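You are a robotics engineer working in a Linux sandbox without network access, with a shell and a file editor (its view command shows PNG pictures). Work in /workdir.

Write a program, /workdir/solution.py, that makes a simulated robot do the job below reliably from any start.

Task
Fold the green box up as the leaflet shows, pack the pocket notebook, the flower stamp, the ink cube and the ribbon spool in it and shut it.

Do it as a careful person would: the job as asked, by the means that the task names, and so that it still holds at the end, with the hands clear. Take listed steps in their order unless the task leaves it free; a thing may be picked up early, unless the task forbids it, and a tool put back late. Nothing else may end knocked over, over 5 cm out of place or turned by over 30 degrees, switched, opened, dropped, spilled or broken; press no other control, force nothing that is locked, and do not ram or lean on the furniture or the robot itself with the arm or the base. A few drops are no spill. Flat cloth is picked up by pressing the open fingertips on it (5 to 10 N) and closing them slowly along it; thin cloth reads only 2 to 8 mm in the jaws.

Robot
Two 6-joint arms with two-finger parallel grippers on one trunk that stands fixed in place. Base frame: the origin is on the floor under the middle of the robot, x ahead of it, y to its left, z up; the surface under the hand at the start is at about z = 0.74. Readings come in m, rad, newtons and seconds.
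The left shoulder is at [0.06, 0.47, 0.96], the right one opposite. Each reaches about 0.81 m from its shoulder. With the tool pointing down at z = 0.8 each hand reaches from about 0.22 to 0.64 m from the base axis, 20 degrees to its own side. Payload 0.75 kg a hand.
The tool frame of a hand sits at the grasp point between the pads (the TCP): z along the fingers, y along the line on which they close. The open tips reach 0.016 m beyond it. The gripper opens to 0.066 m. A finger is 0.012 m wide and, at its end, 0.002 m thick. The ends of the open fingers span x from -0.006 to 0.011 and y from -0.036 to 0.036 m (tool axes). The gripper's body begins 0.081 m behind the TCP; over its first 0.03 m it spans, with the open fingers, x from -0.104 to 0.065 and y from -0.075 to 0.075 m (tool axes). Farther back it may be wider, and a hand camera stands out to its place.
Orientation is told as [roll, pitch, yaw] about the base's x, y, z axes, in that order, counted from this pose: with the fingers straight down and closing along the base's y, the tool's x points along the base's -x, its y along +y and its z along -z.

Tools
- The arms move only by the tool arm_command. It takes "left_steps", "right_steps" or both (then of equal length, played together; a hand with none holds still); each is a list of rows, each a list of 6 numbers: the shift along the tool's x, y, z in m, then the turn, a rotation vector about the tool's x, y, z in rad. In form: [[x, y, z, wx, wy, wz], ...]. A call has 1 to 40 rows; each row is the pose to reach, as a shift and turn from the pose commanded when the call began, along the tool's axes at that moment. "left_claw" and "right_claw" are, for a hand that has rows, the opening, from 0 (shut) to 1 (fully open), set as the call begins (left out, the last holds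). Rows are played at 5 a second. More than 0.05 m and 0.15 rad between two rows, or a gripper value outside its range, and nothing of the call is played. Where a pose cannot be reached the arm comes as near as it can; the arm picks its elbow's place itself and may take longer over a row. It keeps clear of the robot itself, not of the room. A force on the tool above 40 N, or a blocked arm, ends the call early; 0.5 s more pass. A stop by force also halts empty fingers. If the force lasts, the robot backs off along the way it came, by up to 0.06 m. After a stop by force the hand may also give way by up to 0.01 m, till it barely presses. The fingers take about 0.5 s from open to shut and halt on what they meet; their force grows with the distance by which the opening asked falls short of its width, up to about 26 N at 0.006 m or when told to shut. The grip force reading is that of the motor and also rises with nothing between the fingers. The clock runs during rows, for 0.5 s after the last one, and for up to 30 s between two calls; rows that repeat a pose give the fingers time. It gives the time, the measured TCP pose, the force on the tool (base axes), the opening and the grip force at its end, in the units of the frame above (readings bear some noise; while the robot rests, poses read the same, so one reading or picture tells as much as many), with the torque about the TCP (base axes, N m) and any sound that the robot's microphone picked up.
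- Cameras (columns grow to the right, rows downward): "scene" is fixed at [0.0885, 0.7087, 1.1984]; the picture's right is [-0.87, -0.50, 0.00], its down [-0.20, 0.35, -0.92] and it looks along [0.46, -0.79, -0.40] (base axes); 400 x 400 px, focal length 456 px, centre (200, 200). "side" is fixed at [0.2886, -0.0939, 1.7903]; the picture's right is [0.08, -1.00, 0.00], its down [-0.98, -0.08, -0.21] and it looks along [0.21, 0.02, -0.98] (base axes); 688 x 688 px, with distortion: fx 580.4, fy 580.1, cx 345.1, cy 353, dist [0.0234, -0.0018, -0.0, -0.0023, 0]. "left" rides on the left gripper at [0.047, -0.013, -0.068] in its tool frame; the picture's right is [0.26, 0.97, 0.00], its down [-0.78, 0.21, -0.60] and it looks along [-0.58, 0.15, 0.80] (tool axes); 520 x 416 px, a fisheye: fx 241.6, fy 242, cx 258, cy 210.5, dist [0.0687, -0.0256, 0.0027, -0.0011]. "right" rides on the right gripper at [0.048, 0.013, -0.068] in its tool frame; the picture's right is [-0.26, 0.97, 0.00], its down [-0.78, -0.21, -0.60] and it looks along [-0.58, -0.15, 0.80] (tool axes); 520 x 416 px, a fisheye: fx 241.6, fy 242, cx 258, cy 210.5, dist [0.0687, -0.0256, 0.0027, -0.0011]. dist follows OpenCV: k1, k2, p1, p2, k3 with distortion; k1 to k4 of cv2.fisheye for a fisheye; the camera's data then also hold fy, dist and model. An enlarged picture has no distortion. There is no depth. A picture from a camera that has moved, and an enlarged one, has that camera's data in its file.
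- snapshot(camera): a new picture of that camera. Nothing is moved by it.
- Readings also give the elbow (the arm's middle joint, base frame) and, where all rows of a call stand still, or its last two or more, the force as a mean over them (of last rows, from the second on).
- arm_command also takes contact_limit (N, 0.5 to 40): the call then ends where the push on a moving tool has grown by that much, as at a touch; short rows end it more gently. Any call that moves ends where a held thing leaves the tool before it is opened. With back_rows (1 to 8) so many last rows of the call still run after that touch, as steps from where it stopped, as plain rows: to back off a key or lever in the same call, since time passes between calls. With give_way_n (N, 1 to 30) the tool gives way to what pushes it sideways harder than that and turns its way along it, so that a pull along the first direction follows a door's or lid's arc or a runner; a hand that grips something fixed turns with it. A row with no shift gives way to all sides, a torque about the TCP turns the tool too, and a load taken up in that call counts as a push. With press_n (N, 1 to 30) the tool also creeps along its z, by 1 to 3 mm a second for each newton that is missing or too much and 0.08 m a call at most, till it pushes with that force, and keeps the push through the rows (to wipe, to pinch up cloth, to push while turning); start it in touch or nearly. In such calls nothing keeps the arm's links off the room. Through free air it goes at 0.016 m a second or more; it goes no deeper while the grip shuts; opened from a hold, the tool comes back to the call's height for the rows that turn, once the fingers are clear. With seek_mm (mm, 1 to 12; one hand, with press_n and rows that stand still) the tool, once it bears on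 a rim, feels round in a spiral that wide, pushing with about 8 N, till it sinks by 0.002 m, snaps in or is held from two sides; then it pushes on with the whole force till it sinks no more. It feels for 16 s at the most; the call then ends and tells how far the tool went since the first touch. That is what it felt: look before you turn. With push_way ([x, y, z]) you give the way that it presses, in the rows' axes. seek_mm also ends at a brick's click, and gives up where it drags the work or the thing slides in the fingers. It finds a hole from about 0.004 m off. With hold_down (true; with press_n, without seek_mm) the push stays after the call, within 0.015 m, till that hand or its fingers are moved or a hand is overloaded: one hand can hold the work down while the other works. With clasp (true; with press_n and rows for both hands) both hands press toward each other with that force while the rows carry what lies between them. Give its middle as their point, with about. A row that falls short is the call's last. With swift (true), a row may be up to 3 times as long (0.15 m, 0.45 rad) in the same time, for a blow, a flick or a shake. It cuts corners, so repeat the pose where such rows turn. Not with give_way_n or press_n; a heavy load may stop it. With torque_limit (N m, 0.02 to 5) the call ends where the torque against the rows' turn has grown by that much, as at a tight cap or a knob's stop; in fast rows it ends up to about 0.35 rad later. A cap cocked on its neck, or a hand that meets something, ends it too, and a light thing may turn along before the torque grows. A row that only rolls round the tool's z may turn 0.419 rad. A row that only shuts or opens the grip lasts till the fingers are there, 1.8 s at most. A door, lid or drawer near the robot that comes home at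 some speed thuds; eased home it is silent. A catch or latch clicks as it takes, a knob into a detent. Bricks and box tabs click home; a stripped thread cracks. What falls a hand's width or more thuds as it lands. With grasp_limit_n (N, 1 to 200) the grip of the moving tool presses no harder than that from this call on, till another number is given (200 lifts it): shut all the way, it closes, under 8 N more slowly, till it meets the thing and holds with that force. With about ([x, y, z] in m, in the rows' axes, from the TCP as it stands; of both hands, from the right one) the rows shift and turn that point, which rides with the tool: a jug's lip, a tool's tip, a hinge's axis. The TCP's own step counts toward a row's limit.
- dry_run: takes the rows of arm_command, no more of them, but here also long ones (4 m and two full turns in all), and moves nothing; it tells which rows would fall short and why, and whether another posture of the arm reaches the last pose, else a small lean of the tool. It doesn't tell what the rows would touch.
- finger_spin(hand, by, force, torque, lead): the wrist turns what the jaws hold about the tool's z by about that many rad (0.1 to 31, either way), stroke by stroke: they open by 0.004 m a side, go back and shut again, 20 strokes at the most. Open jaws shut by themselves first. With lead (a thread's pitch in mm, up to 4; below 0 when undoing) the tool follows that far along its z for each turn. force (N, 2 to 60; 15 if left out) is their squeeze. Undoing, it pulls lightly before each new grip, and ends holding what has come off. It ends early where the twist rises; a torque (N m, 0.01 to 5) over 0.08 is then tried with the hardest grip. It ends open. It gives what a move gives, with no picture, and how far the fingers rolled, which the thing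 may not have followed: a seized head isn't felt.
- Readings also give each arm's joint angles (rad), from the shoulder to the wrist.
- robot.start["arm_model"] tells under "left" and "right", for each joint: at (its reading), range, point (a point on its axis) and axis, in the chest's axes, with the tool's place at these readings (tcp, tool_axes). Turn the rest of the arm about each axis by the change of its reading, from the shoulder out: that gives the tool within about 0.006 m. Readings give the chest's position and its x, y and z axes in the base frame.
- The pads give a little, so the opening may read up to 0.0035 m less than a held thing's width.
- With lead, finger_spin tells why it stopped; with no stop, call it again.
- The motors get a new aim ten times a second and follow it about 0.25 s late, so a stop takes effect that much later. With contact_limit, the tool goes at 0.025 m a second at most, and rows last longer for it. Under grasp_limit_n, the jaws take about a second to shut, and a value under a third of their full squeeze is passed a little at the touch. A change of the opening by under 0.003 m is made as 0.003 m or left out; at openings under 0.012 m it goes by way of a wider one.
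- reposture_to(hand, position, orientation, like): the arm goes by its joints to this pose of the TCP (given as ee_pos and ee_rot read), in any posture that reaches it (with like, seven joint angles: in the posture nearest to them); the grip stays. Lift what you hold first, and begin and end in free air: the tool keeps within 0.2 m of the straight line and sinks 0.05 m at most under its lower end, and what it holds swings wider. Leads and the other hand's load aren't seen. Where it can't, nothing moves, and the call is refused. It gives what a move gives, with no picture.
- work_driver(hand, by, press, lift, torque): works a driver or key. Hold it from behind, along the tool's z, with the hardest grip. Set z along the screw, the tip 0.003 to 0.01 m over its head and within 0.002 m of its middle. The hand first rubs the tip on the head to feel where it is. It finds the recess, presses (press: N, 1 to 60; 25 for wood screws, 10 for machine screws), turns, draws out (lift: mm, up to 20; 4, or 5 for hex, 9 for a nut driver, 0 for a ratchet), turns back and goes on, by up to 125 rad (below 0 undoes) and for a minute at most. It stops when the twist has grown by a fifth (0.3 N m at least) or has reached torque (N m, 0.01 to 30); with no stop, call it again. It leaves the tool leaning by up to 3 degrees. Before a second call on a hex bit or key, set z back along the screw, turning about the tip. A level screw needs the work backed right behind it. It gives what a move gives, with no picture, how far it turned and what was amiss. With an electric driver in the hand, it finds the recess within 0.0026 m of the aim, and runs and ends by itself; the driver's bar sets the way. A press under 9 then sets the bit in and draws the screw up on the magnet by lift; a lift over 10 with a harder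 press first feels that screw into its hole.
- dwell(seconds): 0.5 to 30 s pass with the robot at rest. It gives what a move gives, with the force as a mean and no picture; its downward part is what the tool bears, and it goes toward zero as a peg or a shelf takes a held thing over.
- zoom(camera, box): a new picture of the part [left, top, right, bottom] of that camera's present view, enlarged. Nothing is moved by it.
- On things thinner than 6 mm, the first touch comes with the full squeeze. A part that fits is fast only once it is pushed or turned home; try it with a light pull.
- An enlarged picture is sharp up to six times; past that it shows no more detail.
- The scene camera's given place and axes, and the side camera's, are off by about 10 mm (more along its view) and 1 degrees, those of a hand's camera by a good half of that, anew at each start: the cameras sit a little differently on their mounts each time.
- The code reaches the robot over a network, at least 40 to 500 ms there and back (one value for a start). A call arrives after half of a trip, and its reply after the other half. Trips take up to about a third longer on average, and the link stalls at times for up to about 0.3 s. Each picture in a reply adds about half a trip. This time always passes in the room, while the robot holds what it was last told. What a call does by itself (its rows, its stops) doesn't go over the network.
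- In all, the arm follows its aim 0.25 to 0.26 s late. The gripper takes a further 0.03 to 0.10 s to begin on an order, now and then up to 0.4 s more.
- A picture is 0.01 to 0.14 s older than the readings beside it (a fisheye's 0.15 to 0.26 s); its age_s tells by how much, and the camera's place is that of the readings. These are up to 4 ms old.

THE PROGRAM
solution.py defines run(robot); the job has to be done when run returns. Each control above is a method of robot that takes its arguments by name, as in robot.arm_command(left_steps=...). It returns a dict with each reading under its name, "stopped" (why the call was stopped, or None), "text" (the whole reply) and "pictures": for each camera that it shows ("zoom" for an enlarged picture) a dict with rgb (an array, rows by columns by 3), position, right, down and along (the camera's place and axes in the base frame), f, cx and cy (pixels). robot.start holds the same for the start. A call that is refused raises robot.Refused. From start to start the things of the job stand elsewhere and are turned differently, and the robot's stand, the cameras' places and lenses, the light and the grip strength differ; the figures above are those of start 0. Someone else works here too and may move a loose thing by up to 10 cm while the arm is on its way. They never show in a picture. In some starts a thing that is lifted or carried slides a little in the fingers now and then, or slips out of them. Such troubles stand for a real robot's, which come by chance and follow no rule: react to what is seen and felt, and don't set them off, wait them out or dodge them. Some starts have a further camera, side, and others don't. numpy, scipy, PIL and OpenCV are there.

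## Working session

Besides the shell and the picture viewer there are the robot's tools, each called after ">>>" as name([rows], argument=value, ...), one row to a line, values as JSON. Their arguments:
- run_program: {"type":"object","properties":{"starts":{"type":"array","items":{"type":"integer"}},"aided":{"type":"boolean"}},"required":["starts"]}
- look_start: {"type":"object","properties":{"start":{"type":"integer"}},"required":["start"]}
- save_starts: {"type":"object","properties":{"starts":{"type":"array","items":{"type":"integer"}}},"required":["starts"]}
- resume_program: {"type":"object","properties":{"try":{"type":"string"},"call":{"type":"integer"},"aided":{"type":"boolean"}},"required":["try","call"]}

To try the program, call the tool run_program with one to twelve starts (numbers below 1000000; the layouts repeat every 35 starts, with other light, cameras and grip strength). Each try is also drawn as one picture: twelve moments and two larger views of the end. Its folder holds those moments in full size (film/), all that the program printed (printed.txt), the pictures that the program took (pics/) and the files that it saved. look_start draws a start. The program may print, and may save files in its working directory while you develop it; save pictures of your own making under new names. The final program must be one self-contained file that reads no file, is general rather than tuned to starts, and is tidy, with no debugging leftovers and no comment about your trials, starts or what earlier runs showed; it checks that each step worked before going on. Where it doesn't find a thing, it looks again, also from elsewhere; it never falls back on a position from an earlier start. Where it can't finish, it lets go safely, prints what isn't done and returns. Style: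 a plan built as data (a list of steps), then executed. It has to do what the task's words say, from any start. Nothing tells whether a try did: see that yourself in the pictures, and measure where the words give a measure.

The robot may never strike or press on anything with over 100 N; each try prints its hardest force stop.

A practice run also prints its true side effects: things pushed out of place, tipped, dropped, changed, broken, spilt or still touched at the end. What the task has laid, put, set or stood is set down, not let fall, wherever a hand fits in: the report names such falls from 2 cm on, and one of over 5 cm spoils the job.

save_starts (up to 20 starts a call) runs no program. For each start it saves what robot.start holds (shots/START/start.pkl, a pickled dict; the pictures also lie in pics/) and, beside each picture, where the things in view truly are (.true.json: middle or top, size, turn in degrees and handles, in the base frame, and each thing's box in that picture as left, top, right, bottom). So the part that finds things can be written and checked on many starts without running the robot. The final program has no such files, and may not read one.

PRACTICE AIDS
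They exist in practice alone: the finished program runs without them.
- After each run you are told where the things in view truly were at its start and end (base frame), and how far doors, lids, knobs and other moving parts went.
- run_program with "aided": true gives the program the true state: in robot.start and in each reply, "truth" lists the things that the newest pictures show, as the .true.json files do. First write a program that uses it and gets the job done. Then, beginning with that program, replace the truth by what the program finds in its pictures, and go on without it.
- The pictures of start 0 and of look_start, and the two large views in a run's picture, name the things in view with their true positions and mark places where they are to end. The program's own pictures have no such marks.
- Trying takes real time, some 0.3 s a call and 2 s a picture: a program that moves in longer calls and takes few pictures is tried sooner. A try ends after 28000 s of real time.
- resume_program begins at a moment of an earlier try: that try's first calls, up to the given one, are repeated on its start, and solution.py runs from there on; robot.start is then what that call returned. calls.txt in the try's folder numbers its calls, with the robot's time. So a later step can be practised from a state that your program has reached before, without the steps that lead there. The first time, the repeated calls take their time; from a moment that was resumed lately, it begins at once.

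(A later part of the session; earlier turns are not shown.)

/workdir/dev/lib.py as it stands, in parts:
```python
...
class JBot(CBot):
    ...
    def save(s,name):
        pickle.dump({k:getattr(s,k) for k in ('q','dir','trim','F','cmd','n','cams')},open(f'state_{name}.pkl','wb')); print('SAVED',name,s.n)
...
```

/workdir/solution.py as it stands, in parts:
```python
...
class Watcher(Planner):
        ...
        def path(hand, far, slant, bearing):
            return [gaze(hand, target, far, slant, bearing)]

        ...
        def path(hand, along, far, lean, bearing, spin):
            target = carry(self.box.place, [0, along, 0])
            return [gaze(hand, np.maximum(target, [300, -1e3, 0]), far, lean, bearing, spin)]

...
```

View /tmp/ends.png

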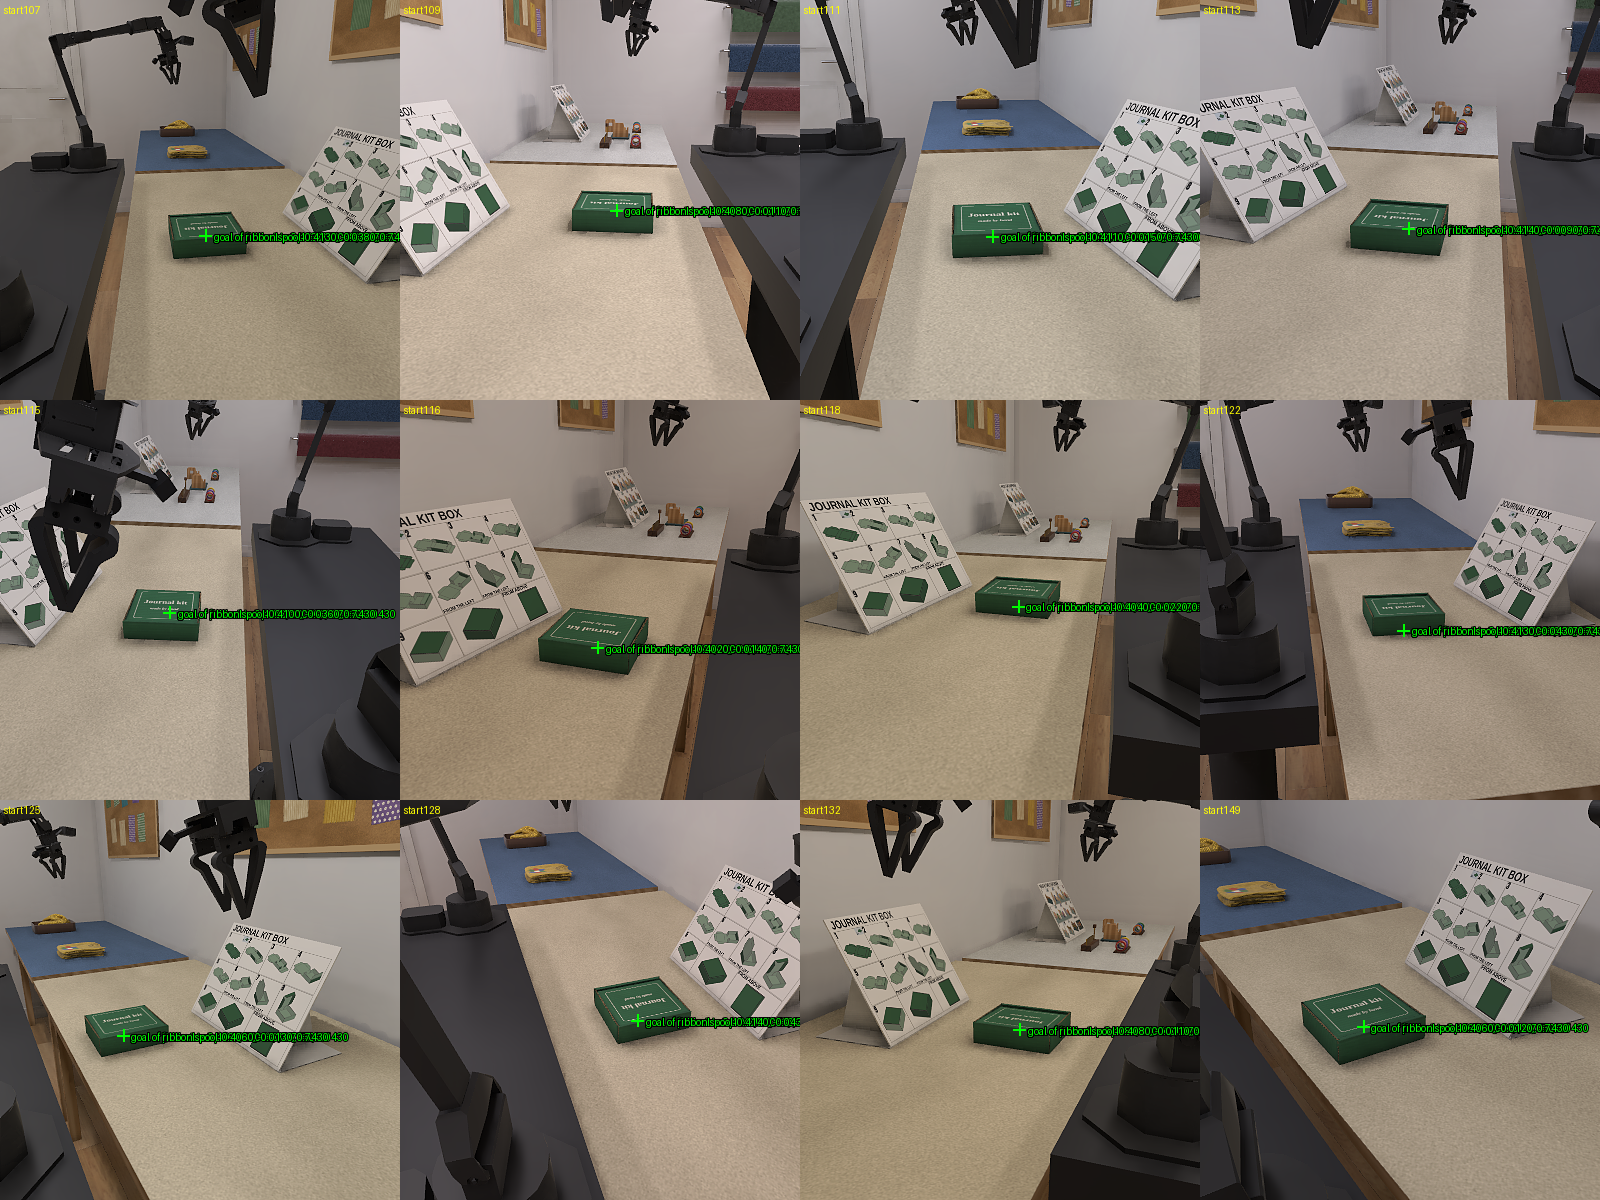

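```bash
cd /workdir && python - <<'E'
import glob,os
from PIL import Image, ImageDraw
P=sorted(glob.glob('runs/129_start107/pics/*.png'),key=lambda p:int(os.path.basename(p).split('_')[0]))
P=[p for p in P if 1235<=int(os.path.basename(p).split('_')[0])<=1305]
print(len(P))
P=P[-20:]
sheet=Image.new('RGB',(5*320,4*270))
for i,p in enumerate(P):
    im=Image.open(p).convert('RGB'); im.thumbnail((320,270)); ImageDraw.Draw(im).text((4,4),os.path.basename(p),fill=(255,255,0)); sheet.paste(im,(i%5*320,i//5*270))
sheet.save('/tmp/s107.png')
E
cmp solution.py runs/129_start107/solution.py && echo "solution.py is the tried file"; grep -n "#" solution.py | grep -iv "^[0-9]*:# ---" | head -40
```

```text
26
solution.py is the tried file
393:# Outlines and creases as they lie in the flat blank: origin in the middle of the base, y toward the lid.
416:# A crease's frame has x along the crease, y out along the unfolded panel and z out of the inner face.
794:# A thing looks alike when turned by its period; so many corners of its foot have its colour.
795:# Its slot is its place in the box, where the jaws hold it along the slot's x.
803:# The leaflet's figures: to the left of its middle, up from its foot, half width and half height.
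1353:CREASE_MOMENT = 1.28  # N mm for each mm of a yielding crease
1354:KEPT = 0.6            # the share of a fold that the card keeps once it has been held there
1355:DOUBLE_WALL = 10.0    # the most that the jaws read on the rolled front wall
1369:    brink = 12  # how far inside the table's edge a pinched panel has to end
1947:CREEP = 0.2  # the share of their way by which fingertips slide on card that they drag
```

View /tmp/s107.png

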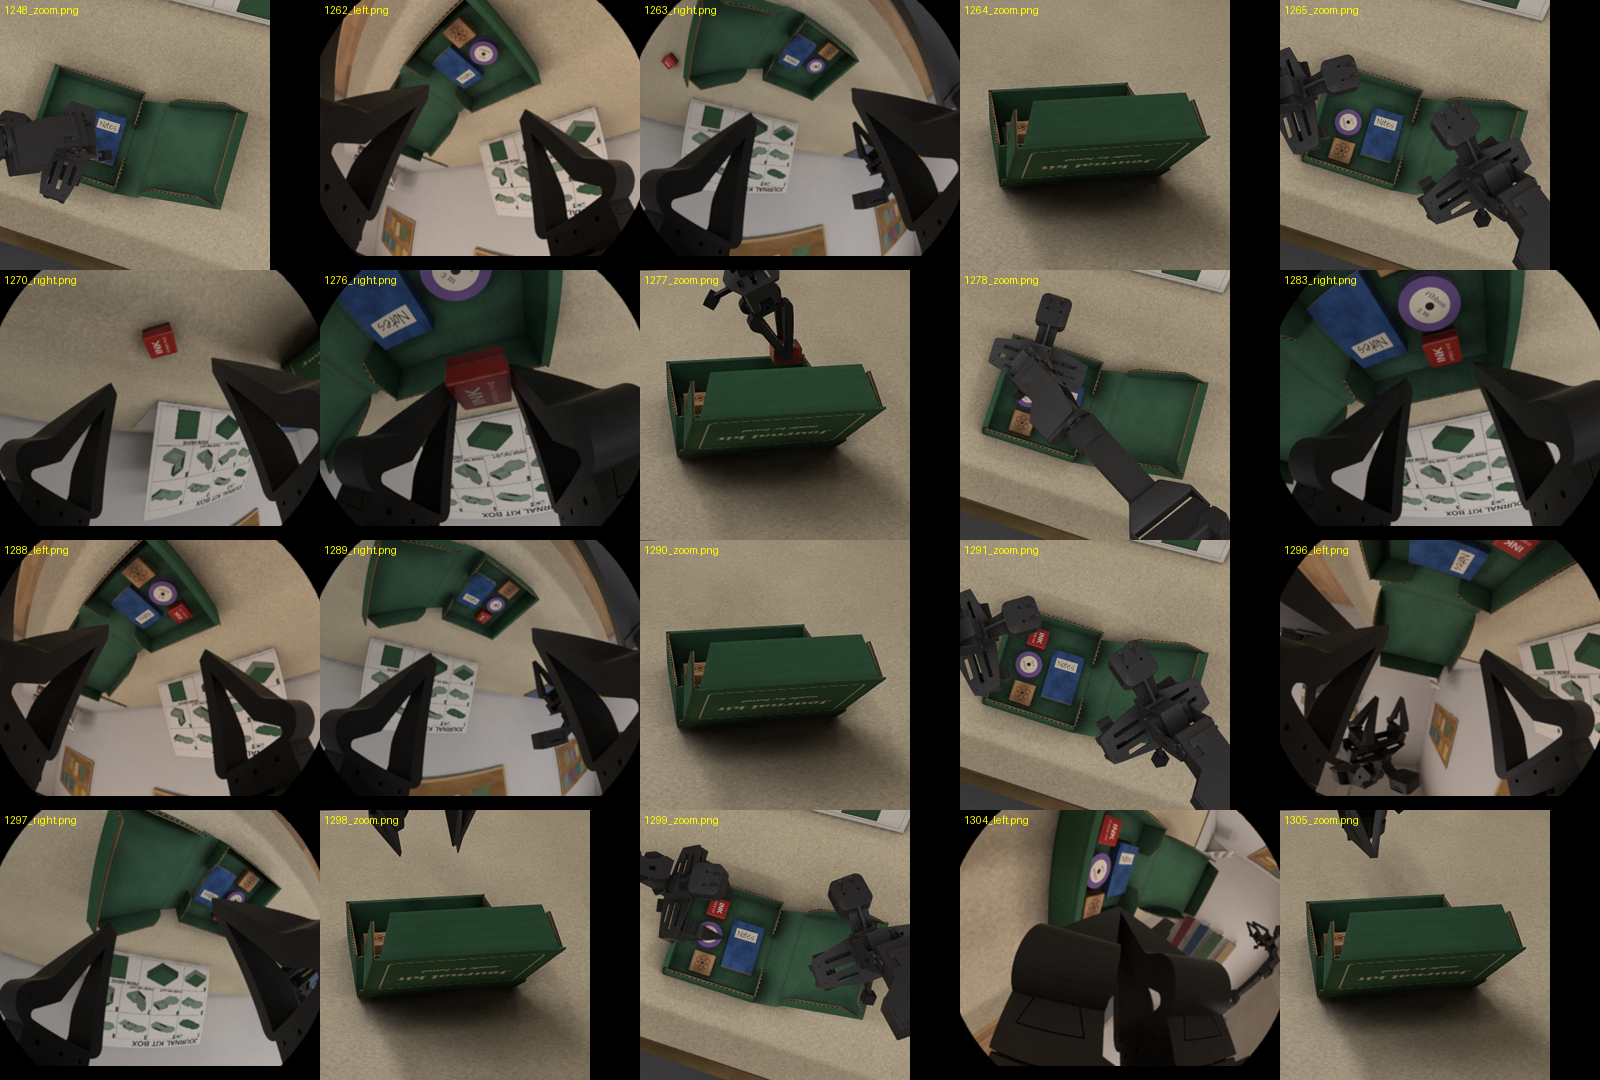

